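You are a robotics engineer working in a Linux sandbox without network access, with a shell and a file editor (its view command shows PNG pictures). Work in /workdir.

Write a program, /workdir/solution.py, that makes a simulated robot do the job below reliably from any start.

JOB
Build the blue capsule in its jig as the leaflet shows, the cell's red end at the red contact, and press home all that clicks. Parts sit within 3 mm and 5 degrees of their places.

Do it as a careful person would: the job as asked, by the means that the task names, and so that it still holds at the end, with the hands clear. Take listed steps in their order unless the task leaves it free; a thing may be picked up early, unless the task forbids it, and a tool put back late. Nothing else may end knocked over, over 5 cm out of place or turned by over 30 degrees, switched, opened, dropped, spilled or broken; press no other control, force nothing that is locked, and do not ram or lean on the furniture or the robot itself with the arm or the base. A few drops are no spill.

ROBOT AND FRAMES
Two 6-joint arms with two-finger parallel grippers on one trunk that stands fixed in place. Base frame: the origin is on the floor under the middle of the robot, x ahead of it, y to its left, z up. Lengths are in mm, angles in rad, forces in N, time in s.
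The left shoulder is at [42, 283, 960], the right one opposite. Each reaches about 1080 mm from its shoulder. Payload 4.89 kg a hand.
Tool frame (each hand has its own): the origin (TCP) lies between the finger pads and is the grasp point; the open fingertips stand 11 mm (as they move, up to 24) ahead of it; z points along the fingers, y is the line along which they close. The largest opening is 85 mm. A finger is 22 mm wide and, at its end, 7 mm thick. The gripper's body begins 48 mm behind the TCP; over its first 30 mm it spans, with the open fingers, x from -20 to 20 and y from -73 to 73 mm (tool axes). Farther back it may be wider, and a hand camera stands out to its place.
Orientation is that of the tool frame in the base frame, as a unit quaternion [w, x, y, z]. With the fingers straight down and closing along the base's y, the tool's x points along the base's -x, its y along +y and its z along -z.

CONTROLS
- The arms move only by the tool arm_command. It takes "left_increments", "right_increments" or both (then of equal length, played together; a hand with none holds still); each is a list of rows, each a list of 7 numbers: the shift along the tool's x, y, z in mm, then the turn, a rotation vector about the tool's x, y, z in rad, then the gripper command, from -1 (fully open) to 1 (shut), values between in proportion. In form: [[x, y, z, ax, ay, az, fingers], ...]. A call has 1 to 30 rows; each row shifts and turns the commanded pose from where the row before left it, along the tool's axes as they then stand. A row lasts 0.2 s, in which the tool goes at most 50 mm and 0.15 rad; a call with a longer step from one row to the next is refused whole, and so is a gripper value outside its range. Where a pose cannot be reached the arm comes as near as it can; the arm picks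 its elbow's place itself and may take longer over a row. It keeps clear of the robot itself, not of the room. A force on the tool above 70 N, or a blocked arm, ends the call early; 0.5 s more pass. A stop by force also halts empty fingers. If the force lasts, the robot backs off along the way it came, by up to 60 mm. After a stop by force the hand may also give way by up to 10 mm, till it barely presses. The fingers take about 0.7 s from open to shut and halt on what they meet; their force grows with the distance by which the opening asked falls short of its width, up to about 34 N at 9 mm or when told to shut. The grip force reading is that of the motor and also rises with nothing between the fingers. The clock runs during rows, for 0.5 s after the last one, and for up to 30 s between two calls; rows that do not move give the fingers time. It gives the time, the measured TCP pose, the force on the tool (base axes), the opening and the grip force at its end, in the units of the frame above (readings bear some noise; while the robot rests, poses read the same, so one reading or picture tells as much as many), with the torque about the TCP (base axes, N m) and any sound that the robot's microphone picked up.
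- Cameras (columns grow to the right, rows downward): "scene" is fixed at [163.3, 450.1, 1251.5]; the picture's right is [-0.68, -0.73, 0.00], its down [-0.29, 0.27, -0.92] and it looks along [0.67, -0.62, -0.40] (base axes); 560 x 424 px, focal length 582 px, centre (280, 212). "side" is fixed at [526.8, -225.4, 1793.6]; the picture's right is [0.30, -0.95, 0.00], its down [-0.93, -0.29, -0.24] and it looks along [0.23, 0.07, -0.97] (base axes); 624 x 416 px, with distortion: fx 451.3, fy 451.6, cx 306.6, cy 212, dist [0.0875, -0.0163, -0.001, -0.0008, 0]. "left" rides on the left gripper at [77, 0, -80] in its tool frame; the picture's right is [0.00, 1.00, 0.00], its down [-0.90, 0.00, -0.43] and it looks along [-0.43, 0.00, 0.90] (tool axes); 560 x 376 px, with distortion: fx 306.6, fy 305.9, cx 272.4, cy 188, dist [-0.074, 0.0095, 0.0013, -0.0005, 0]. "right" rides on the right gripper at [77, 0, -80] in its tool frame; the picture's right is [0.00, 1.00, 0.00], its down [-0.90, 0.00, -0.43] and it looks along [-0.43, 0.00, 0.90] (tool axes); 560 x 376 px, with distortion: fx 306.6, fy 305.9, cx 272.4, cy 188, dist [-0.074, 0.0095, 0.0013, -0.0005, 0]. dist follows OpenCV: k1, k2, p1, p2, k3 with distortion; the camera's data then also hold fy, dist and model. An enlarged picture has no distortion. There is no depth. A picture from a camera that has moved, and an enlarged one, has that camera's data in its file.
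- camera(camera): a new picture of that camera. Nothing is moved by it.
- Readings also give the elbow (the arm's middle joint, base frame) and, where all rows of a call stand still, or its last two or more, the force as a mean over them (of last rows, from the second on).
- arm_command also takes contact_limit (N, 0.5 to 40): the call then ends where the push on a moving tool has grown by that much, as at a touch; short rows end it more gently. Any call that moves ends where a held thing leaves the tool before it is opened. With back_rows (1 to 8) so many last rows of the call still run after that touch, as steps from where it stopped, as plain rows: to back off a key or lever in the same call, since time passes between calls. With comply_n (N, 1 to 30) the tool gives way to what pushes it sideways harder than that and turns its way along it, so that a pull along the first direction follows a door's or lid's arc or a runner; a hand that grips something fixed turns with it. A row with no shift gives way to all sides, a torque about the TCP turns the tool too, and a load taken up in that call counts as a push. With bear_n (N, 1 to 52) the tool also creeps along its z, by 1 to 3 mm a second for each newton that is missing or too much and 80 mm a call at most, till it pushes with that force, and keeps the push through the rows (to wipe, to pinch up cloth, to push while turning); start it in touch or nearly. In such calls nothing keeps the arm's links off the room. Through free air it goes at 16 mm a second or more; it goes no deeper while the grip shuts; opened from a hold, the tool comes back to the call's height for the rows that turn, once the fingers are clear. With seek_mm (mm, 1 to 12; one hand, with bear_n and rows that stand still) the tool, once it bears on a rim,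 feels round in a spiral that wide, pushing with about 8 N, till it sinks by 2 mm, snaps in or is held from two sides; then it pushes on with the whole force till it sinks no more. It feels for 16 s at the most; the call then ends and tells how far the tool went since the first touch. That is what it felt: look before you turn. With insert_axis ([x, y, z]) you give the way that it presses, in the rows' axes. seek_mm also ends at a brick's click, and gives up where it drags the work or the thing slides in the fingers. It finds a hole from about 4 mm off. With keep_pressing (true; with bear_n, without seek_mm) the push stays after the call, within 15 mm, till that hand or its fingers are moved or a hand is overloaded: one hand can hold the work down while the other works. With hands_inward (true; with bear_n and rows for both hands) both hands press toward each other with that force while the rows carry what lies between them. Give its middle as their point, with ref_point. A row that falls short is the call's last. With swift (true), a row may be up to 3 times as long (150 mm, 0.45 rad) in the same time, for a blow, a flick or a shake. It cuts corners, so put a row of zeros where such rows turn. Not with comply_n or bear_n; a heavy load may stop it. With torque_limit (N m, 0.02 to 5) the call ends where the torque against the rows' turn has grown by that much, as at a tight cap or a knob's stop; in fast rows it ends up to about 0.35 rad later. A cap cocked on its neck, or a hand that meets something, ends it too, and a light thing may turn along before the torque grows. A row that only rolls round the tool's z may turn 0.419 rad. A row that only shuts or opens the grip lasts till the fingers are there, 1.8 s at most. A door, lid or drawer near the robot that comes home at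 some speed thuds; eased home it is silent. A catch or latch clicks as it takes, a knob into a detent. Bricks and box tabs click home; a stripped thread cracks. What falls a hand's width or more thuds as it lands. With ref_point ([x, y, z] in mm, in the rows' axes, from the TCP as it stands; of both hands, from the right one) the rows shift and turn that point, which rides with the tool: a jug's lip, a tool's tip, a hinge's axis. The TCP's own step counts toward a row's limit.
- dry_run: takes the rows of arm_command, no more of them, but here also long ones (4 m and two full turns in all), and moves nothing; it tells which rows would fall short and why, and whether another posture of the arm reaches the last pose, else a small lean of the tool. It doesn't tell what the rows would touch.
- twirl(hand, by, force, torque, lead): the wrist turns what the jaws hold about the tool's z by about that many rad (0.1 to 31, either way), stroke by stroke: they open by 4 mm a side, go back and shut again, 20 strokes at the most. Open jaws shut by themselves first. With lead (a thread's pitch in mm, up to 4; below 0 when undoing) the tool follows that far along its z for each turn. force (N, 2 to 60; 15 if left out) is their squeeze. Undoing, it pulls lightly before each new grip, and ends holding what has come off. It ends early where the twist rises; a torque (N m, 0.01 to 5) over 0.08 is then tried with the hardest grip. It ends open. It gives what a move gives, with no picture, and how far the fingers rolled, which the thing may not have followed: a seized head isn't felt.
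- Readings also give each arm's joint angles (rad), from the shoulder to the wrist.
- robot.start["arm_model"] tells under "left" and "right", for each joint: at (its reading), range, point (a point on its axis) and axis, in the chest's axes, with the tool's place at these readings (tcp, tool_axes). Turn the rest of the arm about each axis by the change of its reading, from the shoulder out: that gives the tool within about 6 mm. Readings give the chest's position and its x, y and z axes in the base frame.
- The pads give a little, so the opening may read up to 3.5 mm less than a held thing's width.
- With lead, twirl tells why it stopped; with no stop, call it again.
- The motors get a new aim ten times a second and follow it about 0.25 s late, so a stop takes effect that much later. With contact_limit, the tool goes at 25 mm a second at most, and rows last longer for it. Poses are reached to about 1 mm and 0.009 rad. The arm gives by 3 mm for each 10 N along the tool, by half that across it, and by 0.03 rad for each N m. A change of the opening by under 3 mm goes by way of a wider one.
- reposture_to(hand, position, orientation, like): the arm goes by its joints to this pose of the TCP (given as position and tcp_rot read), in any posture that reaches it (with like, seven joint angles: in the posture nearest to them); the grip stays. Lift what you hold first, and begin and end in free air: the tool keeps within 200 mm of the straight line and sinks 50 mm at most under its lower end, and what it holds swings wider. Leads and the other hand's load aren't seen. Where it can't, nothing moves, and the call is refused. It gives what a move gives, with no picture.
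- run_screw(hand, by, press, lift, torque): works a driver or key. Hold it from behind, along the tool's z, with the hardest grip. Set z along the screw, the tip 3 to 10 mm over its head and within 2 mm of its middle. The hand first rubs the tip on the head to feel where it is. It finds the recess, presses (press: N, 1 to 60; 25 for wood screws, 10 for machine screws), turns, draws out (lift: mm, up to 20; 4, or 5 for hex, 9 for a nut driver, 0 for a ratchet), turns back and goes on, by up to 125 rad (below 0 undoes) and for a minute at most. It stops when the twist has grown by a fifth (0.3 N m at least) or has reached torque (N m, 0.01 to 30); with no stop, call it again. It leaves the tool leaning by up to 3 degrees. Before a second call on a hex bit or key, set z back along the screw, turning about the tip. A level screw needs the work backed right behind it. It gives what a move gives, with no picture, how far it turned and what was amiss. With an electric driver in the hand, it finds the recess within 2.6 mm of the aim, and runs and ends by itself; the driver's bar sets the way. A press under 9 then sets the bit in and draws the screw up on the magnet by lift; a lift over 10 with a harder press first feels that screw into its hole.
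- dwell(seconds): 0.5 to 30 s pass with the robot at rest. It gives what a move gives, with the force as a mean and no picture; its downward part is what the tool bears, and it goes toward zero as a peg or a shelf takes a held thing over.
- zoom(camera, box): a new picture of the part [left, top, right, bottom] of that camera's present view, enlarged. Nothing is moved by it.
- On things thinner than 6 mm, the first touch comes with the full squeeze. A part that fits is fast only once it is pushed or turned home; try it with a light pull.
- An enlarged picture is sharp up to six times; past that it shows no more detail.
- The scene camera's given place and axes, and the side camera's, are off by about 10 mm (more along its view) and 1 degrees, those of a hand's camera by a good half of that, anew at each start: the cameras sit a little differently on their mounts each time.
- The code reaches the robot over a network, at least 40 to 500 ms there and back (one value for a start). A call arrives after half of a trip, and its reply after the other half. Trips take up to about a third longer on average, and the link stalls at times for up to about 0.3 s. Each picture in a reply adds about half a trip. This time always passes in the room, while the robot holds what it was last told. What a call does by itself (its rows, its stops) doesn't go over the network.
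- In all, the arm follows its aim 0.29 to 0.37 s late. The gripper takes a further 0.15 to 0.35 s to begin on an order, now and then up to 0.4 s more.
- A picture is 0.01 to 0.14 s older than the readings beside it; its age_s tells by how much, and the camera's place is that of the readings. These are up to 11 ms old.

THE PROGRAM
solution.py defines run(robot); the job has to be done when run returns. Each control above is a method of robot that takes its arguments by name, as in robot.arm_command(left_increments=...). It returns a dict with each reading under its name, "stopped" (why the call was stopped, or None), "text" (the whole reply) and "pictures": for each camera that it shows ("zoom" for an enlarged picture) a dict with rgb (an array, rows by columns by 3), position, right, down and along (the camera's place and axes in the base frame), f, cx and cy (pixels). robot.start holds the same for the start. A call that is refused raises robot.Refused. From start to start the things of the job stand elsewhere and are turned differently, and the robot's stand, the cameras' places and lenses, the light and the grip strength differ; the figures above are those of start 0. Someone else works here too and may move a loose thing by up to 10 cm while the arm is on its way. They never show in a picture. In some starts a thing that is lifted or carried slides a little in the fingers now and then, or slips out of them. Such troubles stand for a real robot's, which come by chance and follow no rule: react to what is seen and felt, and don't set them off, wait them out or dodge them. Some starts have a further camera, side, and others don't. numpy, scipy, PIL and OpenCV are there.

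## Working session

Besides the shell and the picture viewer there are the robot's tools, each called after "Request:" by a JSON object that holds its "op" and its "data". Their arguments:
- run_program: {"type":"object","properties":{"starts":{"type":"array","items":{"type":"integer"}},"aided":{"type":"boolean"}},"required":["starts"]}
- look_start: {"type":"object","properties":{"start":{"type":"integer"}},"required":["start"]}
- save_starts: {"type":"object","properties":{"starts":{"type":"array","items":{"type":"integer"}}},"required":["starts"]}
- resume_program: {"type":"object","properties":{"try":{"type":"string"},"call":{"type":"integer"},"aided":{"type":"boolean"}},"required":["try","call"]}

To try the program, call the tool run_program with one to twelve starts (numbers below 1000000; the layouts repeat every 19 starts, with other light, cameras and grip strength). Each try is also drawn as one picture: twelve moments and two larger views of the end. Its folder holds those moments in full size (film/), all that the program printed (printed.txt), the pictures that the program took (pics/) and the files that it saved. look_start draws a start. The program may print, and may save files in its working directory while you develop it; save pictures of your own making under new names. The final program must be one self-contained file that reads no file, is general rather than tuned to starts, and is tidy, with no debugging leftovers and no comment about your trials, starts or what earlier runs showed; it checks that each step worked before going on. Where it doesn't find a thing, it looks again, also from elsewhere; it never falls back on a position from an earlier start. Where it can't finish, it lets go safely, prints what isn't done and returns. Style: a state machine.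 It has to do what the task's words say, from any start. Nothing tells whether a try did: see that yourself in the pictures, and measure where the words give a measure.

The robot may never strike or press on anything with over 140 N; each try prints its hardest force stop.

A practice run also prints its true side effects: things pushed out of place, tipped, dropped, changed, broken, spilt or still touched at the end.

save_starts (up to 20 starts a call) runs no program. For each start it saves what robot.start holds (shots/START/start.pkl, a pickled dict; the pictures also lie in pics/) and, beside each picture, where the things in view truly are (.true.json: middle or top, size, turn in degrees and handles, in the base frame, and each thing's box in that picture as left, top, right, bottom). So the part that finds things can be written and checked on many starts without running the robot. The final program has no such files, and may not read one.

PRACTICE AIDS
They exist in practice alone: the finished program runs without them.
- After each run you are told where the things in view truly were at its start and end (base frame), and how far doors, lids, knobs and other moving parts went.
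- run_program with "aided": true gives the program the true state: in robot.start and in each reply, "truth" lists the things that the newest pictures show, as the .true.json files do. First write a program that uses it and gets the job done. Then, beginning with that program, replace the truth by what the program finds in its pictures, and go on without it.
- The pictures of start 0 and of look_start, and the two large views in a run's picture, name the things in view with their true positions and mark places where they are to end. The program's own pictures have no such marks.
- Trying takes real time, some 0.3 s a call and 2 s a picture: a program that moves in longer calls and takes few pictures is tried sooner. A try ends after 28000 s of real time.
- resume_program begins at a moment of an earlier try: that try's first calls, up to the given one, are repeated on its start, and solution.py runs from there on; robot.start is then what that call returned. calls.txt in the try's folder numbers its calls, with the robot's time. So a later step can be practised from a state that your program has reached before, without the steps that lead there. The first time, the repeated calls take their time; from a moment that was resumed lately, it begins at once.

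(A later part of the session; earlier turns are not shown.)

```bash
cd /workdir && cat src/50_hand.py src/55_scout.py src/60_grasping.py
```

```text
# ------------------------------------------------------------------------------- hands

FLYING_HEIGHT, ARMS_APART = 20.0, 115.0


def camera_aims(*angles):
    """Turns of a camera that put its target so many rad right of and below the picture's middle."""
    return turn(np.array([[down, -right, 0] for right, down in angles]))


CAMERA_AIMS = camera_aims((0, -0.15), (0, -0.38), (0, 0.1), (-0.45, -0.2), (0.45, -0.2))


class Hand(Arm):
    """An arm that finds its way over the bench, past the other arm and with its load."""

    def __init__(self, robot, name, bench):
        super().__init__(robot, name)
        self.bench, self.other = bench, None
        self.home = pose([480, -470, 1050] * self.mirror, FINGERS_DOWN)
        self.load = None  # the thing in the fingers, with its pose in the tool frame
        self.load_width = 0.0

    def bulk(self, at):
        """Centres of balls that cover the hand as well as the arm."""
        hand = np.array([[0, 0, -10], [0, 40, -65], [0, -40, -65], [60, 0, -100]])
        return np.concatenate([self.balls(at), apply(at, hand)], -2)

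    def gap(self, at):
        """How near the balls of the two arms come, centre to centre, at these poses."""
        return cKDTree(self.other.bulk(self.other.at)).query(self.bulk(at))[0].min(-1)

    def headroom(self, at, openings):
        """How far all of the arm and its load stay above the things near them."""
        points = [hand_points(opening) for opening in openings]
        if self.load:
            points.append(apply(self.load.at, self.load.kind.shape.points[:200]))
        terrain, points = self.bench.terrain(), apply(at, np.concatenate(points))
        return np.min([terrain.headroom(points, 15), terrain.headroom(self.balls(at), 50) - 45,
                       points[..., 2].min(-1) - self.bench.level - self.bench.unseen], 0)

    def route(self, goal, opening):
        """Rows that lead to the goal over all that is in between; None if there is no way."""
        halfway = self.path(self.aim, goal, split=2)
        halfway = halfway[len(halfway) // 2 - 1]
        detours = [shifted(at, shift * self.mirror) for at in (halfway, self.aim)
                   for shift in ((-120, 0, 0), (-240, 0, 30), (-100, -150, 60))]
        least_gap, step = min(ARMS_APART, self.gap(self.aim)) - 8, 25 if self.load else 40
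        for stops in [[self.aim, goal]] + [[self.aim, detour, goal] for detour in detours]:
            way = np.concatenate([stops[:1]] + [self.path(*leg, step, 4) for leg in itertools.pairwise(stops)])
            lack = np.maximum(FLYING_HEIGHT - self.headroom(way, {self.opening, opening}), 0)
            away = np.abs(np.arange(0, len(way), 4)[:, None] - np.arange(len(way)))
            lift = (lack - 5 * np.maximum(away - 3, 0)).max(1)
            rows = shifted(way[::4], lift[:, None] * Z)
            if lift.max() < 200 and ((self.spare_reach(rows) > 0) & (self.gap(rows) > least_gap))[1:].all():
                rise = self.path(self.aim, rows[0], 20) if lift[0] > 2 else []
                return [*rise, *rows[1:], *(self.path(rows[-1], goal, 20) if lift[-1] else [])]
        return None

    def travel(self, goal, opening=None, insist=True):
        """Flies to the goal; if need be, the other arm makes way first."""
        rows = self.route(goal, self.opening if opening is None else opening)
        if rows is not None:
            return self.fly(rows, opening)
        if not insist:
            raise Trouble(f"the {self.name} arm finds no clear way")
        self.other.park(insist=False)
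        self.travel(goal, opening, insist=False)

    def park(self, insist=True):
        if length(self.aim[:3, 3] - self.home[:3, 3]) > 20:
            roll = np.clip(self.angles(self.aim)[3], -2, 2)
            self.travel(self.compose(self.home[:3, 3], *roll * Z), insist=insist)

    def vantages(self, point, distances, wish, aims=CAMERA_AIMS):
        """Poses from which the camera has a clear sight of a point, with their costs, best first.

        wish gives a cost for each pose and the direction from the point to its camera.
        """
        azimuth, slant, distance = grid(around(16), [0.02, 0.3, 0.55, 0.8, 1.05, 1.2, 1.3], distances)
        sights = direction(azimuth, slant)
        lines = point + sights[:, None] * np.arange(35, 200, 5)[:, None]
        room = self.bench.terrain().headroom(lines, 4)
        clear = room >= min(0, room.max() - 12)
        sight, roll, aim = grid(np.flatnonzero(clear), around(16), np.arange(len(aims)))
        sights, distance = sights[sight], distance[sight]
        axes = axes_from(Y + 0.01 * X, -sights) @ turn(roll[:, None] * Z) @ aims[aim]
        tools = pose(point + sights * distance[:, None], axes) @ inverse(self.camera.mount)
        travel = (length(np.transpose(self.angles(tools)[1:]) - self.angles(self.aim)[1:])
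                  + length(tools[:, :3, 3] - self.aim[:3, 3]) / 300)
        costs = (wish(tools, sights) + 2 * np.abs(np.log(distance / distances[0])) + 0.15 * travel
                 + 0.3 * angle_between(tools[:, :3, 2], -Z) ** 2 + 0.3 * angle_between(aims[aim, 2], Z))
        order = np.flatnonzero(self.spare_reach(tools) > 8)
        order = order[np.argsort(costs[order])]
        for batch in np.array_split(order, len(order) // 200 + 1):
            free = ((self.gap(tools[batch]) > ARMS_APART + 10)
                    & (self.headroom(tools[batch], [FULL_OPENING]) > FLYING_HEIGHT))
            yield from zip(costs[batch[free]], tools[batch[free]])

    def go_and_see(self, point, distances, wish, aims=CAMERA_AIMS):
        for _, tool in itertools.islice(self.vantages(point, distances, wish, aims), 0, 200, 8):
            rows = self.route(tool, FULL_OPENING)
            if rows:
                return self.fly(rows, FULL_OPENING)
        raise Trouble(f"the {self.name} camera can't get a sight of {np.round(point)}")

    def picture(self, box):
        picture = self.robot.zoom(camera=self.name, box=[float(side) for side in box])["pictures"]["zoom"]
        hands = [apply(hand.at, gripper_triangles(hand.opening)) for hand in (self, self.other)]
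        return View(self.camera, picture, np.concatenate(hands))

    def faces(self, point):
        return angle_between(apply(inverse(self.at @ self.camera.mount), point), Z) < 0.6

    def look(self, point, span, lights=PLAIN):
        """A picture of what lies round a point, span mm high."""
        view = self.picture(self.camera.box(self.at, point, span))
        view.lights = lights
        return view
# ---------------------------------------------------------------------- finding things

WORK_AREA = np.array([[540.0, -760.0], [1160.0, 470.0]])  # what the two arms reach of a table ahead


def within(points, area):
    return ((points[..., :2] > area[0]) & (points[..., :2] < area[1])).all(-1)


def crossing(eye_a, rays_a, eye_b, rays_b):
    """Where pairs of rays come nearest to each other, and how near."""
    normals = np.cross(rays_a, rays_b)
    reach = dot(np.cross(eye_b - eye_a, rays_b), normals) / np.maximum(dot(normals, normals), 1e-9)
    gap = dot(unit(normals), eye_b - eye_a)
    return eye_a + rays_a * reach[..., None] + unit(normals) * gap[..., None] / 2, np.abs(gap)


def table_colour(views, level):
    colours = []
    for view in views:
        pixels = np.stack(grid(*(np.arange(0, size, 5) for size in view.size)), -1)
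        colours.append(view.colours(pixels[None, within(view.on_level(pixels, level), WORK_AREA)])[0])
    colours = np.concatenate(colours)
    return np.median(colours[colours[:, 1] > np.percentile(colours[:, 1], 40)], 0)


def stereo_points(first, second):
    """The places of the small marks that both views show."""
    sift = cv2.SIFT_create(contrastThreshold=0.02)
    (marks_a, codes_a), (marks_b, codes_b) = (
        sift.detectAndCompute(cv2.cvtColor(view.picture["rgb"], cv2.COLOR_RGB2GRAY), None)
        for view in (first, second))
    pairs = np.array([(marks_a[best.queryIdx].pt, marks_b[best.trainIdx].pt)
                      for best, rival in cv2.BFMatcher().knnMatch(codes_a, codes_b, 2)
                      if best.distance < 0.8 * rival.distance]).reshape(-1, 2, 2)
    points, gaps = crossing(first.eye, first.rays(pairs[:, 0]), second.eye, second.rays(pairs[:, 1]))
    return points[gaps < 12]


def leaflet_shape(points, level):
    """The leaflet is the one tall thing near the work: a leaning sheet on a stand."""
    points = points[(points[:, 2] > level + 30) & within(points, WORK_AREA + [[0, 0], [250, 0]])]
    if len(points) < 20:
        raise Trouble("the leaflet is not in sight")
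    a, b, c = points[np.random.default_rng(0).integers(len(points), size=(3, 500))]
    normals = unit(np.cross(b - a, c - a))
    flat = (np.abs(dot(points - a[:, None], normals[:, None])) < 8) & (length(normals[:, :2]) > 0.7)[:, None]
    points = points[flat[flat.sum(1).argmax()]]
    points = points[cKDTree(points).query(points, 3)[0][:, -1] < 60]
    if len(points) < 20:
        raise Trouble("the leaflet is not in sight")
    normal = np.linalg.svd(points - points.mean(0))[2][-1]
    sheet = pose(points.mean(0), axes_from(Z, normal * -np.sign(normal[0])))
    across, up, _ = apply(inverse(sheet), points).T
    foot = (level - sheet[2, 3]) / sheet[2, 1]
    left, right, top = across.min() - 25, across.max() + 25, up.max() + 25
    faces = box("white", (left + right) / 2, (foot + top) / 2, (right - left) / 2, (top - foot) / 2, -1, 0)
    return Shape([(apply(sheet, corners), paint) for corners, paint in faces[-1:]])


def blobs(view, paint, smallest, largest, level, narrowest=1):
    """The middle pixels of the patches of a paint whose area, in square mm, is in this range."""
    mask = likeness(view.tones(view.image[::2, ::2] / np.float32(256)), PAINT[paint]) > 0.5
    mask[mask] = view.inside(2 * np.argwhere(mask)[:, ::-1])
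    mask = cv2.morphologyEx(mask.astype(np.uint8), cv2.MORPH_OPEN, np.ones((narrowest, narrowest)))
    _, _, stats, middles = cv2.connectedComponentsWithStats(mask)
    middles, areas = 2 * middles[1:], 4.0 * stats[1:, cv2.CC_STAT_AREA]
    areas *= (apply(inverse(view.at), view.on_level(middles, level))[:, 2] / view.focal) ** 2
    middles = middles[(areas > smallest) & (areas < largest)]
    return middles[view.shows(view.on_level(middles, level))]


def convex(mask):
    filled = mask.astype(np.uint8)
    if mask.any():
        cv2.fillConvexPoly(filled, cv2.convexHull(cv2.findNonZero(filled)), 1)
    return filled > 0


class Panorama(View):
    """Enlarged pictures from one place, joined into one that looks straight down on an area."""

    PER_MM = 1.8

    def __init__(self, hand, area, level):
        eye = apply(hand.at @ hand.camera.mount, np.zeros(3))
        x, y = (np.arange(low, high, 1 / self.PER_MM, np.float32) for low, high in area.T)
        ground = np.stack(np.broadcast_arrays(x, y[::-1, None], np.float32(level)), -1)
        whole = hand.picture([0, 0, *hand.camera.size])
        hand.bench.screen([whole], eye, np.inf, but=hand.bench.things)
        coarse = ground[::8, ::8]
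        image = whole.colours(whole.pixels(ground))
        self.mask = whole.shows(coarse.reshape(-1, 3)).reshape(coarse.shape[:2])
        table = likeness(whole.tones(image[::8, ::8]) * np.float32([0.8, 1, 1]), PAINT["table"]) > 0.5
        table = ndimage.binary_opening(table & self.mask, iterations=2)
        self.mask &= ndimage.binary_dilation(convex(table), iterations=4)
        image, wanted = image / whole.exposure, self.mask.copy()
        for _ in range(8):
            if wanted.mean() < 0.015:
                break
            need = ndimage.uniform_filter(wanted * 1.0, (40, 58), mode="constant")
            need = ndimage.gaussian_filter(need, 5, mode="constant") * wanted
            view = hand.look(coarse.reshape(-1, 3)[need.argmax()], 215)
            pixels = view.pixels(ground)
            new = view.inside(pixels)
            image[new] = view.colours(pixels)[new] / view.exposure
            wanted &= ~new[::8, ::8]
        picture = {"rgb": np.clip(image, 0, 255).astype(np.uint8), "position": eye, "down": -Y, "along": -Z,
                   "f": self.PER_MM * (eye[2] - level), "cx": self.PER_MM * (eye[0] - x[0]) + 0.5,
                   "cy": self.PER_MM * (y[-1] - eye[1]) + 0.5}
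        camera = Camera(picture)
        camera.table_colour = hand.camera.table_colour
        super().__init__(camera, picture, whole.hands)

    def inside(self, pixels):
        columns, rows = np.clip(pixels / 8 + 0.5, 0, np.array(self.mask.shape[::-1]) - 1).astype(int).T
        return super().inside(pixels) & self.mask[rows, columns]

    def rings(self):
        """For two small radii, the middle pixels of round outlines and how round they are."""
        field = Patch.edge_field(self.tones(self.image / np.float32(256)))
        y, x = np.mgrid[-27:28, -27:28]
        found = {}
        for radius in (7.2, 10.8):
            ring = np.exp(-0.5 * (np.hypot(x, y) / self.PER_MM - radius) ** 2) / (2 * np.pi * radius * self.PER_MM)
            score = sum(cv2.filter2D(field[..., i], -1, ring * wave(2 * np.arctan2(y, x)))
                        for i, wave in enumerate((np.cos, np.sin)))
            peaks = (score > 0.25) & (score == cv2.dilate(score, np.ones((31, 31))))
            found[radius] = list(zip(np.argwhere(peaks)[:, ::-1], score[peaks]))
        return found

    def leads(self, kind, level):
        """Pixels at which a thing of this kind may lie, each with how likely that is."""
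        size = kind.shape.radius
        leads = [(pixel, 0.45) for pixel in blobs(self, kind.paints[0], 0.2 * size ** 2, 4 * size ** 2, level,
                                                  41 if kind in BLOCKS else 1)]
        if size < 27:
            leads += self.rings[min(self.rings, key=lambda radius: abs(radius - kind.hold.halves[1]))]
        square = np.stack(grid(*[np.linspace(-0.35, 0.35, 9)] * 2), -1) * size * self.PER_MM
        for pixel, form in leads:
            tones = self.tones(self.colours((pixel + square)[None]))
            share = sum(likeness(tones, PAINT[paint]).mean() for paint in kind.paints)
            if share > 0.15:
                yield pixel, form * min(2 * share, 1)


def views_of(views, place, radius, most=3):
    """Those of the views that show most of what lies round a place."""
    probes = place + all_directions(24)[:13] * radius * [0.8, 0.8, 0.3]
    shares = np.array([view.shows(probes).mean() for view in views])
    return [views[i] for i in np.argsort(-shares)[:most] if shares[i] > max(0.3, 0.7 * shares.max())]


def overlap(a, b):
    """Whether two things claim the same room."""
    small, large = sorted((a, b), key=lambda thing: thing.kind.shape.radius)
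    low, high = large.kind.shape.corners.min(0) + 2, large.kind.shape.corners.max(0) - 2
    low[2], high[2] = -np.inf if large.kind in BLOCKS else low[2], 0 if large.kind in (JIG, LOWER_SHELL) else high[2] + 3
    inner = apply(inverse(large.at), small.middle)
    return bool(((inner > low) & (inner < high)).all()) or length((a.middle - b.middle) * [1, 1, 0.6]) < 11


def sightings(bench, views, kind, wanted, barred=()):
    """The things of a kind that some panoramas show away from the barred places, the surest first."""
    terrain, leads, tried, found = bench.terrain(), [], [], []
    flat = [thing for thing in bench.things if thing.kind in BLOCKS]
    for view in bench.screen(views, np.zeros(3), np.inf, but=flat):
        for pixel, odds in view.leads(kind, bench.level):
            ray = view.on_level(pixel, bench.level + np.arange(60, 9, -2)[:, None])
            leads.append((odds, ray[np.r_[ray[:-1, 2] < terrain.heights(ray[:-1], 1) + 10, True].argmax()]))
    doubt = 8 + 0.2 * kind.shape.radius
    for _, place in sorted(leads, key=lambda lead: -lead[0]):
        if len(tried) >= 12 * wanted or sum(thing.grade > SURE_GRADE for thing in found) >= wanted:
            break
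        taken = tried + [thing.middle for thing in bench.things + found
                         if thing.kind is kind or thing.kind in PARTS and thing.grade > 0.85]
        if any(length(place - old) < doubt for old in taken):
            continue
        tried.append(place)
        chosen = views_of(views, place, kind.shape.radius)
        if chosen:
            thing = recognise(kind, chosen, place, doubt, bench.level, terrain)
            rivals = [other for other in bench.things + found if other.grade > thing.grade
                      or other.kind.shape.radius > 1.5 * kind.shape.radius]
            if (thing.grade > LEAST_GRADE and all(length(thing.middle - old) > 12 for old in barred)
                    and not any(overlap(thing, other) for other in rivals)):
                found = [other for other in found if not overlap(thing, other)] + [thing]
    return sorted(found, key=lambda thing: -thing.grade)


def sameness(sights, views, point, enough=0.8):
    """A cost for looking at a point from nearly where it has been seen from already."""
    return 2 * np.max([np.zeros(len(sights))]
                      + [enough - angle_between(sights, view.eye - point) for view in views], 0)
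# --------------------------------------------------------------------- choosing a grasp

Plan = collections.namedtuple("Plan", "cost hand width pick goal slack", defaults=[None] * 5)
NO_PLAN = Plan(np.inf)
PICK_PLAY, RELEASE_PLAY = 8.0, 5.0  # how much wider than the part the fingers open
CRAMPED = {8: 0.15, 4: 0.5, 2: 1.5, 1: np.inf}  # what it costs to pass within so many mm of something


def way_out(tool):
    """The steepest direction in which the open fingers leave a part."""
    closing = tool[:3, 1]
    return unit(Z - closing * closing[2])


def stance_costs(hand, tools, openings, terrain, exact=True, gap=1.2):
    """How awkward these tool poses are; infinite where the hand can't be. Roughly, they cost less."""
    tilt, slope = angle_between(tools[:, :3, 2], -Z), np.abs(tools[:, 2, 1])
    costs = np.where((tilt < 1.15) & (slope < 0.7), 1.5 * tilt ** 2 + 3 * slope ** 2, np.inf)
    live = np.flatnonzero(np.isfinite(costs))
    if len(live):
        spare, roll = hand.spare_reach(shifted(tools[live], 30 * Z)), np.abs(hand.angles(tools[live])[3])
        costs[live] += (np.where(spare > 8, 0.6 * np.maximum(1 - spare / 60, 0), np.inf)
                        + 0.03 * roll + 2 * np.maximum(roll - 2.5, 0))
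    tips = np.concatenate([fingertip_points(opening, 3.3 if exact else 30) for opening in openings])
    live = np.flatnonzero(np.isfinite(costs))
    for batch in np.array_split(live, len(live) * len(tips) // 300000 + 1):
        points = apply(tools[batch], tips)
        for margin, cost in CRAMPED.items():
            tight = terrain.headroom(points, margin) < gap
            batch, points = batch[tight], points[tight]
            costs[batch] += cost
    live = np.flatnonzero(np.isfinite(costs))
    if len(live):
        body = body_points(max(openings))[np.s_[:] if exact else np.s_[::12]]
        costs[live[(terrain.headroom(apply(tools[live], body), 12) < 4)
                   | (terrain.headroom(hand.balls(tools[live]), 45) < 45)]] = np.inf
    return costs


def cheapest_grasp(hand, grasps, ends, terrain, to_beat):
    """The grasp that suits both ends of a carry. Each end is a choice of poses for the part.

    All pairings are costed roughly; only those that could be the best are looked at closely.
    """
    tools = [end[None] @ grasps.tools[:, None] for end in ends]
    openings = [(grasps.width, grasps.width + play) for play in (PICK_PLAY, RELEASE_PLAY)]
    costs, live = [np.full(at.shape[:2], np.inf) for at in tools], grasps.costs < to_beat
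    for table, at, opening in zip(costs, tools, openings):
        table[live] = stance_costs(hand, at[live].reshape(-1, 4, 4), opening, terrain, False).reshape(-1, at.shape[1])
        live &= np.isfinite(table.min(1))
    rough = [np.ones(table.shape, bool) for table in costs]
    while True:
        totals = grasps.costs + costs[0].min(1) + 1.5 * costs[1].min(1)
        leading = np.argsort(totals)[:min(40, np.sum(totals < to_beat))]
        if not len(leading):
            return NO_PLAN
        choices = [table[leading].argmin(1) for table in costs]
        first, pick, place = leading[0], choices[0][0], choices[1][0]
        if not rough[0][first, pick] and not rough[1][first, place]:
            return Plan(totals[first], hand, grasps.width, tools[0][first, pick],
                        ends[1][place] @ inverse(ends[0][pick]) @ ends[0][0], grasps.slack)
        for end, choice in enumerate(choices):
            new = rough[end][leading, choice]
            cells = leading[new], choice[new]
            costs[end][cells] = stance_costs(hand, tools[end][cells], openings[end], terrain)
            rough[end][cells] = False


def plan_carry(hands, terrain, starts, goals, grasp_sets):
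    """The easiest way for one of the hands to take a thing to one of the goals.

    The starts are the thing's pose and then those that are just like it.
    """
    best = NO_PLAN
    for hand, grasps in itertools.product(hands, grasp_sets):
        if len(grasps.tools):
            plan = cheapest_grasp(hand, grasps, (starts, goals), terrain, best.cost)
            best = plan if plan.hand else best
    return best


def resting_places(bench, hands, thing, ways_up):
    """Sets of poses for a thing, in these ways up, each on a roomy spot that the hands reach; the best first."""
    terrain, shape = bench.terrain(but=[thing]), thing.kind.shape
    bare = np.zeros(terrain.SIZE, np.uint8)
    cv2.fillConvexPoly(bare, (bench.table - terrain.CORNER)[:, ::-1].astype(np.int32), 1)
    bare[terrain.maps[0] > bench.level + 3] = 0
    spots = np.stack(grid(np.arange(600, 1000, 10), np.arange(-500, 500, 10), [bench.level]), -1)
    spare = cv2.distanceTransform(bare, cv2.DIST_L2, 5).take(terrain.cells(spots)) - min(shape.radius, 40)
    far = np.max([length((spots - hand.base)[:, :2]) for hand in hands], 0)
    costs = np.where(spare > 8, 0.03 * np.maximum(65 - spare, 0) + 0.005 * np.maximum(far - 840, 0) + far / 2000, np.inf)
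    poses = (spin(around(16)[:, None] * Z)[:, None] @ ways_up).reshape(-1, 4, 4)
    poses = shifted(poses, -np.c_[apply(poses, shape.middle)[:, :2], apply(poses, shape.corners)[..., 2].min(1)])
    while np.isfinite(costs.min()):
        spot = spots[costs.argmin()]
        fits = terrain.heights(apply(poses, shape.probes) + spot, 8).max(1) < bench.level + 3
        if fits.any():
            yield shifted(poses[fits], spot)
        costs[length(spots - spot) < (70 if fits.any() else 15)] = np.inf
```

```bash
cd /workdir && cat src/65_handling.py; cat dev/harness.py dev/full.py dev/build.sh dev/res.sh dev/lg.sh dev/sub.py
```

```text
# ------------------------------------------------------------------------ handling parts

class Fitter(Hand):
    """A hand that takes, fits and presses parts."""

    @property
    def load_at(self):
        return self.at @ self.load.at

    def holds(self):
        return self.load is not None and self.opening > max(self.load_width - 5, 2)

    def fly(self, poses, opening=None):
        super().fly(poses, opening)
        if self.load and not self.holds():
            raise Trouble(f"the {self.load.kind.name} slipped out of the fingers")

    def tool_for(self, at):
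        """The tool pose that puts the load at this pose."""
        return at @ inverse(self.load.at)

    def inspect(self, place, radius):
        """Close views of a place from several sides."""
        views, distance = [], max(190, 2.3 * radius)
        for slant in (0.95, 0.6, 0.35):
            self.go_and_see(place, [distance, distance + 70, distance + 160], lambda tools, sights: (
                np.abs(angle_between(sights, Z) - slant) + sameness(sights, views, place)))
            views.append(self.look(place, 2 * radius + 12))
        return views

    def clear_of(self, thing, tool):
        """The shift that takes the fingers from a grasp to just above the thing."""
        way = way_out(tool)
        rise = (apply(thing.at, thing.kind.shape.corners)[:, 2].max()
                - apply(tool, fingertip_points(30, 30))[:, 2].min())
        return way * (rise + 12) / way[2]

    def take(self, thing, plan):
        """From above a thing, goes down, grips it and lifts it."""
        above = self.aim.copy()
        if not self.approach(plan.pick[:3, 3], 5):
            self.move(above, step=10)
            raise Trouble(f"the fingers met something beside the {thing.kind.name}")
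        self.set_fingers(0)
        if not plan.width - plan.slack < self.opening < plan.width + 2:
            self.set_fingers(plan.width + PICK_PLAY)
            self.move(above, step=10)
            raise Trouble(f"the grip on the {thing.kind.name} failed")
        self.load, self.load_width = thing, min(plan.width, round(self.opening) + 2.0)
        self.bench.things.remove(thing)
        thing.at = inverse(self.at) @ thing.at
        thing.at[1, 3] -= apply(thing.at, np.array(thing.kind.hold.centre))[1]
        self.move(shifted(self.aim, 15 * Z), step=5)

    def gauge_load(self, views):
        """Fits the load's pose in the fingers to these views; it may have slid or turned there."""
        kind, expected = self.load.kind, self.load_at

        def judged(thing):
            """Whatever else it does, a held part stays midway between the pads."""
            held = inverse(self.at) @ kind.nearest(thing.at, expected, by_sight=True)
            astray = abs(apply(held, np.array(kind.hold.centre))[1]) + 15 * abs(held[1, 2] - self.load.at[1, 2])
            return Thing(kind, held, thing.grade - 0.1 * max(astray - 2, 0))

        seen = judged(fitted(kind, views, expected, (3, 2, 1.2, 0.7, 0.4)))
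        g0=seen.grade
        if seen.grade < SURE_GRADE:
            other = judged(recognise(kind, views, apply(expected, kind.shape.middle), 10, -np.inf))
            log('      searched', other.grade, kind.offset(other.at, self.load.at))
            seen = other if other.grade > seen.grade + 0.05 else seen
        log('    in hand', g0, seen.grade, kind.offset(seen.at, self.load.at))
        if seen.grade < 0.3:
            raise Trouble(f"the {kind.name} is not seen between the fingers")
        self.load.at = seen.at

    def handiest(self, goals):
        """Of these poses for the load, that which the hand takes most easily; None if it can't."""
        tools, width = self.tool_for(goals), self.load_width
        costs = stance_costs(self, tools, (width, width + RELEASE_PLAY), self.bench.terrain(), gap=0)
        costs += 0.3 * length(np.transpose(self.angles(tools)[1:]) - self.angles(self.aim)[1:])
        return goals[costs.argmin()] if np.isfinite(costs.min()) else None

    def back_off(self):
        """Goes straight up out of whatever is near. A load that is held fast down there is let go."""
        self.set_fingers(self.asked_opening)
        lack = min(FLYING_HEIGHT - self.headroom(self.aim, [self.opening]), 80)
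        if lack > 2 and self.feel(lack * Z, 14, step=5) and self.holds():
            self.release()

    def creep(self, height, force):
        """Lets the load sink to a height by steps that never push harder than this. Tells whether it did."""
        for _ in range(16):
            push = max(self.force[2], 0)
            if self.load_at[2, 3] < height or push > 0.85 * force or not self.holds():
                break
            self.follow([shifted(self.aim, -min((force - push) / STIFFNESS, 1.5) * Z)] * 3)
            log('      creep', self.load_at[:3,3]-height*Z, self.force)
        return self.load_at[2, 3] < height

    def lower(self, goal, limit, step=2.0):
        """Lowers the load till it bears with this force. Gives its height above the goal."""
        self.feel((goal[2, 3] - self.load_at[2, 3] - 2 - 0.4 * limit) * Z, limit, step)
        log('    lower', limit, self.load_at[:3,3]-goal[:3,3], 'F', self.force)
        return self.load_at[2, 3] - goal[2, 3]

    def release(self, play=RELEASE_PLAY):
        """Lets go of the load and draws the fingers off it."""
        thing, self.load.at = self.load, self.load_at
        self.load = None
        self.bench.things.append(thing)
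        self.set_fingers(self.load_width + play)
        self.move(shifted(self.aim, self.clear_of(thing, self.aim)), step=6)

    def press(self, point, force):
        """Presses straight down on a point with the shut fingertips."""
        yaw, azimuth, slant = grid(around(12), around(8), [0, 0.2, 0.4, 0.6])
        axes = axes_from(direction(yaw), -direction(azimuth, slant))
        tools = pose(point - axes[..., 2] * tip_length(0), axes)
        tools = shifted(tools, (point[2] + 3 - apply(tools, fingertip_points(0, 30))[..., 2].min(1))[:, None] * Z)
        costs = stance_costs(self, tools, [0], self.bench.terrain()) + 2 * slant
        costs += 0.1 * np.abs(self.angles(tools)[3] - self.angles(self.aim)[3])
        if not np.isfinite(costs.min()):
            raise Trouble(f"the {self.name} hand can't get at the place to press")
        above = tools[costs.argmin()]
        self.travel(above, 0)
        self.feel(-(8 + 0.4 * force) * Z, force, step=1.5)
        log('    press', force, apply(self.at, fingertip_points(0, 30))[:, 2].min()-point[2], 'F', self.force)
        self.move(shifted(above, 10 * Z), step=6)
# ---- dev harness
import pickle,time,io,sys,resource,traceback
np.set_printoptions(suppress=True,precision=2,linewidth=200)
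_G=globals(); _calls=[0]; _log=None
def log(*a):
    global _log
    if _log is None: _log=open('log.txt','w')
    _log.write(f'[{_calls[0]}] '+' '.join(f'{x:.2f}' if isinstance(x,(float,np.floating)) else str(x).replace('np.float64','').replace('array','') for x in a)+'\n'); _log.flush()
def pstr(at): return f"{at[:3,3].round(1)} yaw {np.degrees(azimuth_of(at[:3,0])):.1f} tilt {np.degrees(angle_between(at[:3,2],Z)):.1f}"
def _named():
    d={k:v for k,v in _G.items() if isinstance(v,(Kind,type)) and not k.startswith('_')}
    d.update(B0=BLOCKS[0],B1=BLOCKS[1]); return d
class _P(pickle.Pickler):
    def persistent_id(s,o):
        if isinstance(o,_Robot): return 'robot'
        if isinstance(o,Terrain): return 'none'
        if isinstance(o,(Kind,type)):
            for k,v in _named().items():
                if v is o: return k
def save(name,o):
    with open(name,'wb') as f: _P(f).dump(o)
def restore(name,robot=None):
    class U(pickle.Unpickler):
        def persistent_load(s,k): return robot if k=='robot' else None if k=='none' else _named()[k]
    o=U(open(name,'rb')).load(); j=o[0] if isinstance(o,tuple) else o
    if hasattr(j,'bench'): j.bench.drawn=None,None
    return o
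class _Robot:
    def __init__(s,r): s.r=r; s.start=r.start; s.Refused=r.Refused
    def __getattr__(s,k):
        def f(**kw):
            _calls[0]+=1; out=getattr(s.r,k)(**kw)
            if k!='zoom':
                extra=[l for l in out['text'].split('\n') if not l.startswith(('left_','right_','clock','chest','left joints','right joints'))]
                if out.get('stopped') or any(e.strip() for e in extra): log('   reply',{a:b for a,b in kw.items() if 'incr' not in a},' / '.join(extra).replace(': the force on the tool changed by as much as was asked; the commanded pose now lies on the row\'s line, as far along as the tool got','')[:400])
            return out if k in('zoom','camera') else dict(out,pictures={})
        return f
def draw(view,items,gamma=.7):
    im=np.ascontiguousarray(((view.picture['rgb'][...,::-1]/255.)**gamma*255).astype('uint8'))
    for shape,at in items:
        t=Trace(shape,view,at,500)
        if len(t.index)<2: continue
        t.match(at,.5)
        good=(np.abs(t.offset)<max(1.2,.35*t.per_mm))&(t.score>.1)
        for p,g in zip(view.pixels(apply(at,t.points)),good):
            cv2.circle(im,tuple((p*8).astype(int)),6,(0,255,255) if g else (255,0,255),-1,cv2.LINE_AA,3)
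    return im
def shots(name,views,items):
    if not views: return
    cv2.imwrite(f'v{_calls[0]:04d}_{name}.jpg',np.hstack([cv2.resize(draw(v,items),(560,376)) for v in views]))
def keep(name,j,views):
    import copy
    vs=[copy.copy(v) for v in views]
    for v in vs: v.image=None; v.screens=None; v.hands=v.hands.astype('f4')
    save(f'k{_calls[0]:04d}_{name}.pkl',(j,vs))
def kept(f):
    j,vs=restore(f)
    for v in vs: v.image=cv2.GaussianBlur(v.picture["rgb"].astype(np.uint16) * 256, (0, 0), 0.7); v.screens=v.hands
    return j,vs
def drive(j,state,until=None):
    try:
        while state:
            log('STATE',state.__name__,len(j.built),'cpu %.0f'%time.process_time(),'clock',max(h.reply['clock'] for h in j.hands))
            if state.__name__ not in ('look_round','calibrate'): j.overviews={}
            for h in j.hands: h.reply=dict(h.reply,pictures={})
            save(f's{_calls[0]:04d}.pkl',(j,state.__name__))
            if until and until(j,state): break
            try: state=state()
            except (Trouble,j.right.robot.Refused) as t: state=j.after_trouble(state,t)
    except Exception: log(traceback.format_exc()); print("CRASH")
def run(robot):
    j=Job(_Robot(robot)); drive(j,j.look_round,lambda j,s:j.troubles>5 or j.right.reply['clock']>2500)
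    log('END',len(j.built),resource.getrusage(0).ru_maxrss); print('built',len(j.built))
cd /workdir; python3 - "$@" <<'P'
import glob,sys
fs=sorted(glob.glob('src/*.py'))
txt='\n\n\n'.join(open(f).read().strip('\n') for f in fs)+'\n'
open("dev/lib.py","w").write(txt+open("dev/harness.py").read())
open('solution.py','w').write(txt+''.join('\n\n'+open(f).read() for f in sys.argv[1:]))
P
python3 -m py_compile solution.py
# res.sh TRY CALL [until-expr] [setup-code]
cd /workdir; cat > dev/x2.py <<P
def run(robot):
    r=_Robot(robot); _calls[0]=$2
    j,s=restore('/workdir/runs/$1/s%04d.pkl'%$2,r)
    ${4:-pass}
    drive(j,getattr(j,s),lambda j,s:${3:-False})
P
bash dev/build.sh dev/harness.py dev/x2.py
grep -v -e 'STATE' -e 'reply {.contact_limit.: [0-9.]*} stopped in row [0-9]* (\w* hand)$' $1/log.txt | sed -E 's/([0-9]\.[0-9]{3})[0-9]+/\1/g; s/  +/ /g' | cut -c1-${2:-200}
def sub(f,a,b,n=1):
    f='/workdir/'+f; s=open(f).read(); assert a in s,(f,a); open(f,'w').write(s.replace(a,b,n))
def between(f,a,b,new):
    f='/workdir/'+f; s=open(f).read(); i=s.index(a); j=s.index(b,i+1) if b else len(s); open(f,'w').write(s[:i]+new+s[j:])
```

```bash
cd /workdir && cat dev/t13.py dev/truth.py dev/mont.py; bash dev/lg.sh runs/020_start111 170 | grep -n -A25 'located upper shell' | head -60
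```

```text
from dt import *
lib.log=lambda *a: print(*[f'{x:.2f}' if isinstance(x,float) else x for x in a])
for a in sys.argv[1:]:
    j,s=restore('runs/'+a.replace(':','/s')+'.pkl'); b=j.bench
    if '019' in a: j0,_=restore(sorted(glob.glob('runs/'+a.split(':')[0]+'/s*.pkl'))[3]); j0.bench.table=np.zeros((0,2)); j0.bench.extend_table(); b.table=j0.bench.table
    j.ferries=0; t=time.time(); print(a,s,j.part.kind.name,pstr(j.part.at))
    try: j.choose_grasp()
    except Trouble as e: print(e)
    print('    t %.1f'%(time.time()-t))
import json,glob,pickle
def truth(s):
    T={}
    for f in glob.glob(f'/workdir/shots/{s}/pics/*.true.json'):
        for t in json.load(open(f))['things']:
            T.setdefault((t['name'],tuple(t['centre'])),dict(t,cams=[]))['cams'].append(f.split('_')[-1].split('.')[0])
    return [T[k] for k in sorted(T)]
if __name__=='__main__':
  for s in range(19):
    d=pickle.load(open(f'/workdir/shots/{s}/start.pkl','rb'))
    print('==',s,d['left_position'],d['right_position'],d['chest position'],d['pictures']['scene']['position'])
    print('; '.join(f"{t['name']} {[int(x) for x in t['centre']]} y{t['yaw']:.0f}"+(f" t{t['tilt']}" if t['tilt'] else '')+(f" {t['size']}" if 'block' in t['name'] and s<3 else '') for t in truth(s)))
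import sys,cv2,numpy as np
def mont(files,cols,out='/workdir/dev/m.png',flip=False,scale=1,label=False):
    ims=[cv2.imread(f) if isinstance(f,str) else f for f in files]
    h,w=ims[0].shape[:2]; w=int(w*scale);h=int(h*scale)
    ims=[cv2.resize(i[::-1,::-1] if flip else i,(w,h),interpolation=cv2.INTER_AREA if scale<1 else cv2.INTER_CUBIC) for i in ims]
    if label:
        for i,f in zip(ims,files): cv2.putText(i,f.split('/')[-1][:-4],(3,14),0,0.5,(0,255,255),1)
    while len(ims)%cols: ims.append(ims[0]*0)
    cv2.imwrite(out,np.vstack([np.hstack(ims[i:i+cols]) for i in range(0,len(ims),cols)]))
if __name__=='__main__':
    o=sys.argv[1].split(',')
    mont(sys.argv[2:],int(o[0]),flip='f' in o,scale=float(o[1]),label='l' in o)
92:[324] located upper shell [ 986.8 -635.2 739.1] yaw -141.6 tilt 0.3 0.98 moved [-0.44 0.37 0.93]
93-[324] plan 2.95 best 2.25 right w 57.50 tilt 22.59 tip [-0.51 -0. 6.77] 
94-[326] hover support 0.99
95-[329] took 58.00 57.50
96-[333] anchor 0.78 [-0.67 -1.27]
97-[333] anchor 0.57 [0.06 0. ]
98-[333] in hand 0.86 0.86 (([-0.3 , 0.78, -1.5 ]), (0.016))
99-[336] reply {'contact_limit': 5} heard: snap / stopped in row 10 (right hand)
100-[336] lower 5 [-1.01 -0.16 0.97] F [-0.8 0.5 0.1]
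101-[337] lower 18.00 [-0.78 -0.36 0.88] F [-1.9 1.7 2.2]
102-[346] located push pin [ 764.7 -244.6 740.4] yaw -26.1 tilt 0.2 0.84 moved [-0.45 0.46 -0.86]
103-[346] plan 4.83 best 4.83 right w 13.92 tilt 0.18 tip [ 0. -0. 16.4] 
104-[348] hover support 0.92
105-[351] took 13.90 13.92
106-[355] anchor 0.98 [-0.16 -0.17]
107-[355] anchor 0.97 [-0.1 0.1]
108-[355] in hand 0.80 0.80 (([-0.17, 0.38, 0.05]), (0.028))
109-[358] lower 5 [-0.33 0.01 5.66] F [ 0.4 -1. 0.7]
110-[359] reply {'contact_limit': 15.0} heard: snap
111-[359] lower 15.00 [ 0.05 0.01 -0.04] F [-2.5 1.1 11.9]
112-[368] located push pin [ 764.5 -380.6 740.2] yaw -15.1 tilt 0.2 0.86 moved [-0.52 0.39 -1.07]
113-[368] plan 4.38 best 4.38 right w 13.92 tilt 0.18 tip [-0. -0. 16.4] 
114-[370] hover support 0.93
115-[373] took 13.90 13.92
116-[377] anchor 0.98 [ 0.2 -0.1]
117-[377] anchor 0.97 [-0.51 -0.14]
```

```bash
cd /workdir && export OMP_NUM_THREADS=1; bash dev/lg.sh runs/020_start100 170 | grep -n -A30 'located upper shell' | head -50; python3 dev/truth.py | grep -o -e '== [0-9]*' -e 'upper shell[^;]*' | paste - - ; cd /workdir && PYTHONPATH=dev python3 dev/t13.py 020_start100:0457
```

```text
129:[457] located upper shell [1064.4 -415.5 739.2] yaw -116.0 tilt 0.4 0.99 moved [ -6. -11.66 -0.57]
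130-[457] plan 5.30 best 2.02 right w 75.00 tilt 24.47 tip [ 60.5 -18.66 17.04] FERRY [ 779.9 -119.9 740.4] yaw -116.0 tilt 0.4
131-[459] hover support 0.99
132-[463] TROUBLE the grip on the upper shell failed
133:[472] located upper shell [1104.7 -426. 739.5] yaw 39.0 tilt 0.7 0.98 moved [ 40.33 -10.56 0.36]
134-[472] plan 4.75 best 2.02 right w 63.00 tilt 40.11 tip [-26.69 -3.03 8.8 ] FERRY [ 779.9 -119.9 740.3] yaw 61.5 tilt 0.7
135-[474] hover support 0.96
136-[477] took 58.80 63.00
137-[479] lower 3 [-0.07 -0.02 -0.48] F [ 0. -0.4 0.8]
138:[487] located upper shell [ 778.9 -119.1 739.5] yaw -124.6 tilt 0.3 0.98 moved [-1.03 0.83 -0.3 ]
139-[487] plan 2.01 best 2.02 right w 57.50 tilt 0.26 tip [0. 0. 5.33] 
140-[489] hover support 0.97
141-[492] took 57.90 57.50
142-[496] anchor 0.00 [0. 0.]
143-[496] anchor 0.55 [0.07 0.15]
144-[496] in hand 0.90 0.90 (([ 0.25, 0.5 , -0.81]), (0.028))
145-[499] reply {'contact_limit': 5} heard: snap / stopped in row 9 (right hand)
146-[499] lower 5 [-0.8 0.41 0.77] F [-0.8 -0.3 -0.2]
147-[508] located push pin [ 779.8 -218.4 740.3] yaw 10.3 tilt 0.7 0.80 moved [-0.68 0.55 -0.77]
148-[508] plan 4.95 best 4.96 right w 13.92 tilt 10.56 tip [ 6.18 -0. 17.6 ] 
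149-[510] hover support 0.96
150-[513] took 14.00 13.92
151-[517] anchor 0.96 [ 0.03 -0.28]
152-[517] anchor 0.95 [-0.01 -0.26]
153-[517] in hand 0.86 0.86 (([-0.28, -0.56, -0.11]), (0.014))
154-[520] lower 5 [ 0.23 -0.25 7.75] F [ 0.1 -1.3 -0.9]
155-[521] reply {'contact_limit': 15.0} heard: snap
156-[521] lower 15.00 [ 0.67 -0.04 0.35] F [-1.8 -4.8 11.6]
157-[530] located push pin [ 968.7 -376.4 740.4] yaw -2.7 tilt 0.5 0.86 moved [-0.08 0.05 -1.1 ]
158-[530] plan 5.02 best 4.48 right w 13.92 tilt 10.96 tip [ 6.18 -0. 17.6 ] 
159-[532] hover support 0.96
160-[535] took 14.00 13.92
161-[539] anchor 0.98 [ 0.48 -0.35]
162-[539] anchor 0.93 [-0.03 0.5 ]
163-[539] in hand 0.82 0.82 (([-0.16, -1.14, -0.04]), (0.001))
164-[542] lower 5 [ 0.3 -0.37 5.74] F [-0.6 0.3 0.7]
165-[543] reply {'contact_limit': 15.0} heard: snap
166-[543] lower 15.00 [ 0.78 -0.53 0.14] F [-4.2 -2.7 11.7]
167-[552] located rubber bung [ 772.4 -274.9 739.9] yaw -50.6 tilt 0.0 0.95 moved [-0.4 -0.05 -0.5 ]
168-[552] plan 4.70 best 4.70 right w 18.94 tilt 0.01 tip [ 0. -0. 8.4] 
== 0	upper shell [969, -460, 753] y-49
== 1	upper shell [914, -421, 753] y-167
== 2	upper shell [875, -397, 753] y-96
== 3	upper shell [970, -384, 753] y-92
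== 4	upper shell [881, -388, 753] y-103
== 5	upper shell [1065, -416, 753] y-116
== 6	upper shell [940, -606, 753] y175
== 7	upper shell [935, -441, 753] y-132
== 8	upper shell [954, -391, 753] y77
== 9	upper shell [892, -278, 753] y-93
== 10	upper shell [931, -209, 753] y-79
== 11	upper shell [916, -310, 753] y-115
== 12	upper shell [989, -426, 753] y0
== 13	upper shell [920, -399, 753] y64
== 14	upper shell [956, -404, 753] y61
== 15	upper shell [920, -597, 753] y87
== 16	upper shell [986, -635, 753] y-142
== 17	upper shell [1041, -428, 753] y129
== 18	upper shell [799, -493, 753] y-179Traceback (most recent call last):
  File "/workdir/dev/t13.py", line 1, in <module>
    from dt import *
  File "/workdir/dev/dt.py", line 3, in <module>
    import lib
  File "/workdir/dev/lib.py", line 11, in <module>
    import cv2
ModuleNotFoundError: No module named 'cv2'
```

```bash
cd /workdir && export OMP_NUM_THREADS=1; echo $PYTHONPATH; cat dev/dt.py | head -20; python3 dev/t13.py 020_start100:0457
```

```text
# dev tools
import sys,glob,pickle,time,builtins; sys.path.insert(0,'/workdir/dev')
import lib
from lib import *
from ba import load
from mont import mont
np.set_printoptions(suppress=True,precision=3,linewidth=200)
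P0=pickle.load(open('/workdir/shots/0/start.pkl','rb'))['pictures']['right']
def newcam(): return Camera(P0)
def views(pat,cam): return [View(cam,c,c['hands'] if 'hands' in c else apply(tool_pose(c),gripper_triangles(c.get('opening',85)))) for c in load(pat)]
def draw(view,items,k=1,gamma=1,found=False):
    im=cv2.resize(((view.picture['rgb'][...,::-1]/255.)**gamma*255).astype('uint8'),None,fx=k,fy=k,interpolation=cv2.INTER_CUBIC)
    for shape,at in items:
        t=Trace(shape,view,at,900)
        if len(t.index)<2: continue
        t.match(at,.5)
        good=(np.abs(t.offset)<max(1.2,.35*t.per_mm))&(t.score>.1)
        for p,g in zip(view.pixels(apply(at,t.points)),good):
            cv2.circle(im,tuple((((p+.5)*k-.5)*8).astype(int)),6,(0,255,255) if g else (255,0,255),-1,cv2.LINE_AA,3)
    return im
020_start100:0457 pick upper shell [1064.38 -415.46  739.17] yaw -116.04 tilt 0.43
  plan 7.78 best 2.02 right w 75.00 tilt 26.82 tip [ 60.776 -19.007  16.854] FERRY [ 779.9 -119.9  740.4] yaw -116.0 tilt 0.4
    t 1.1
```

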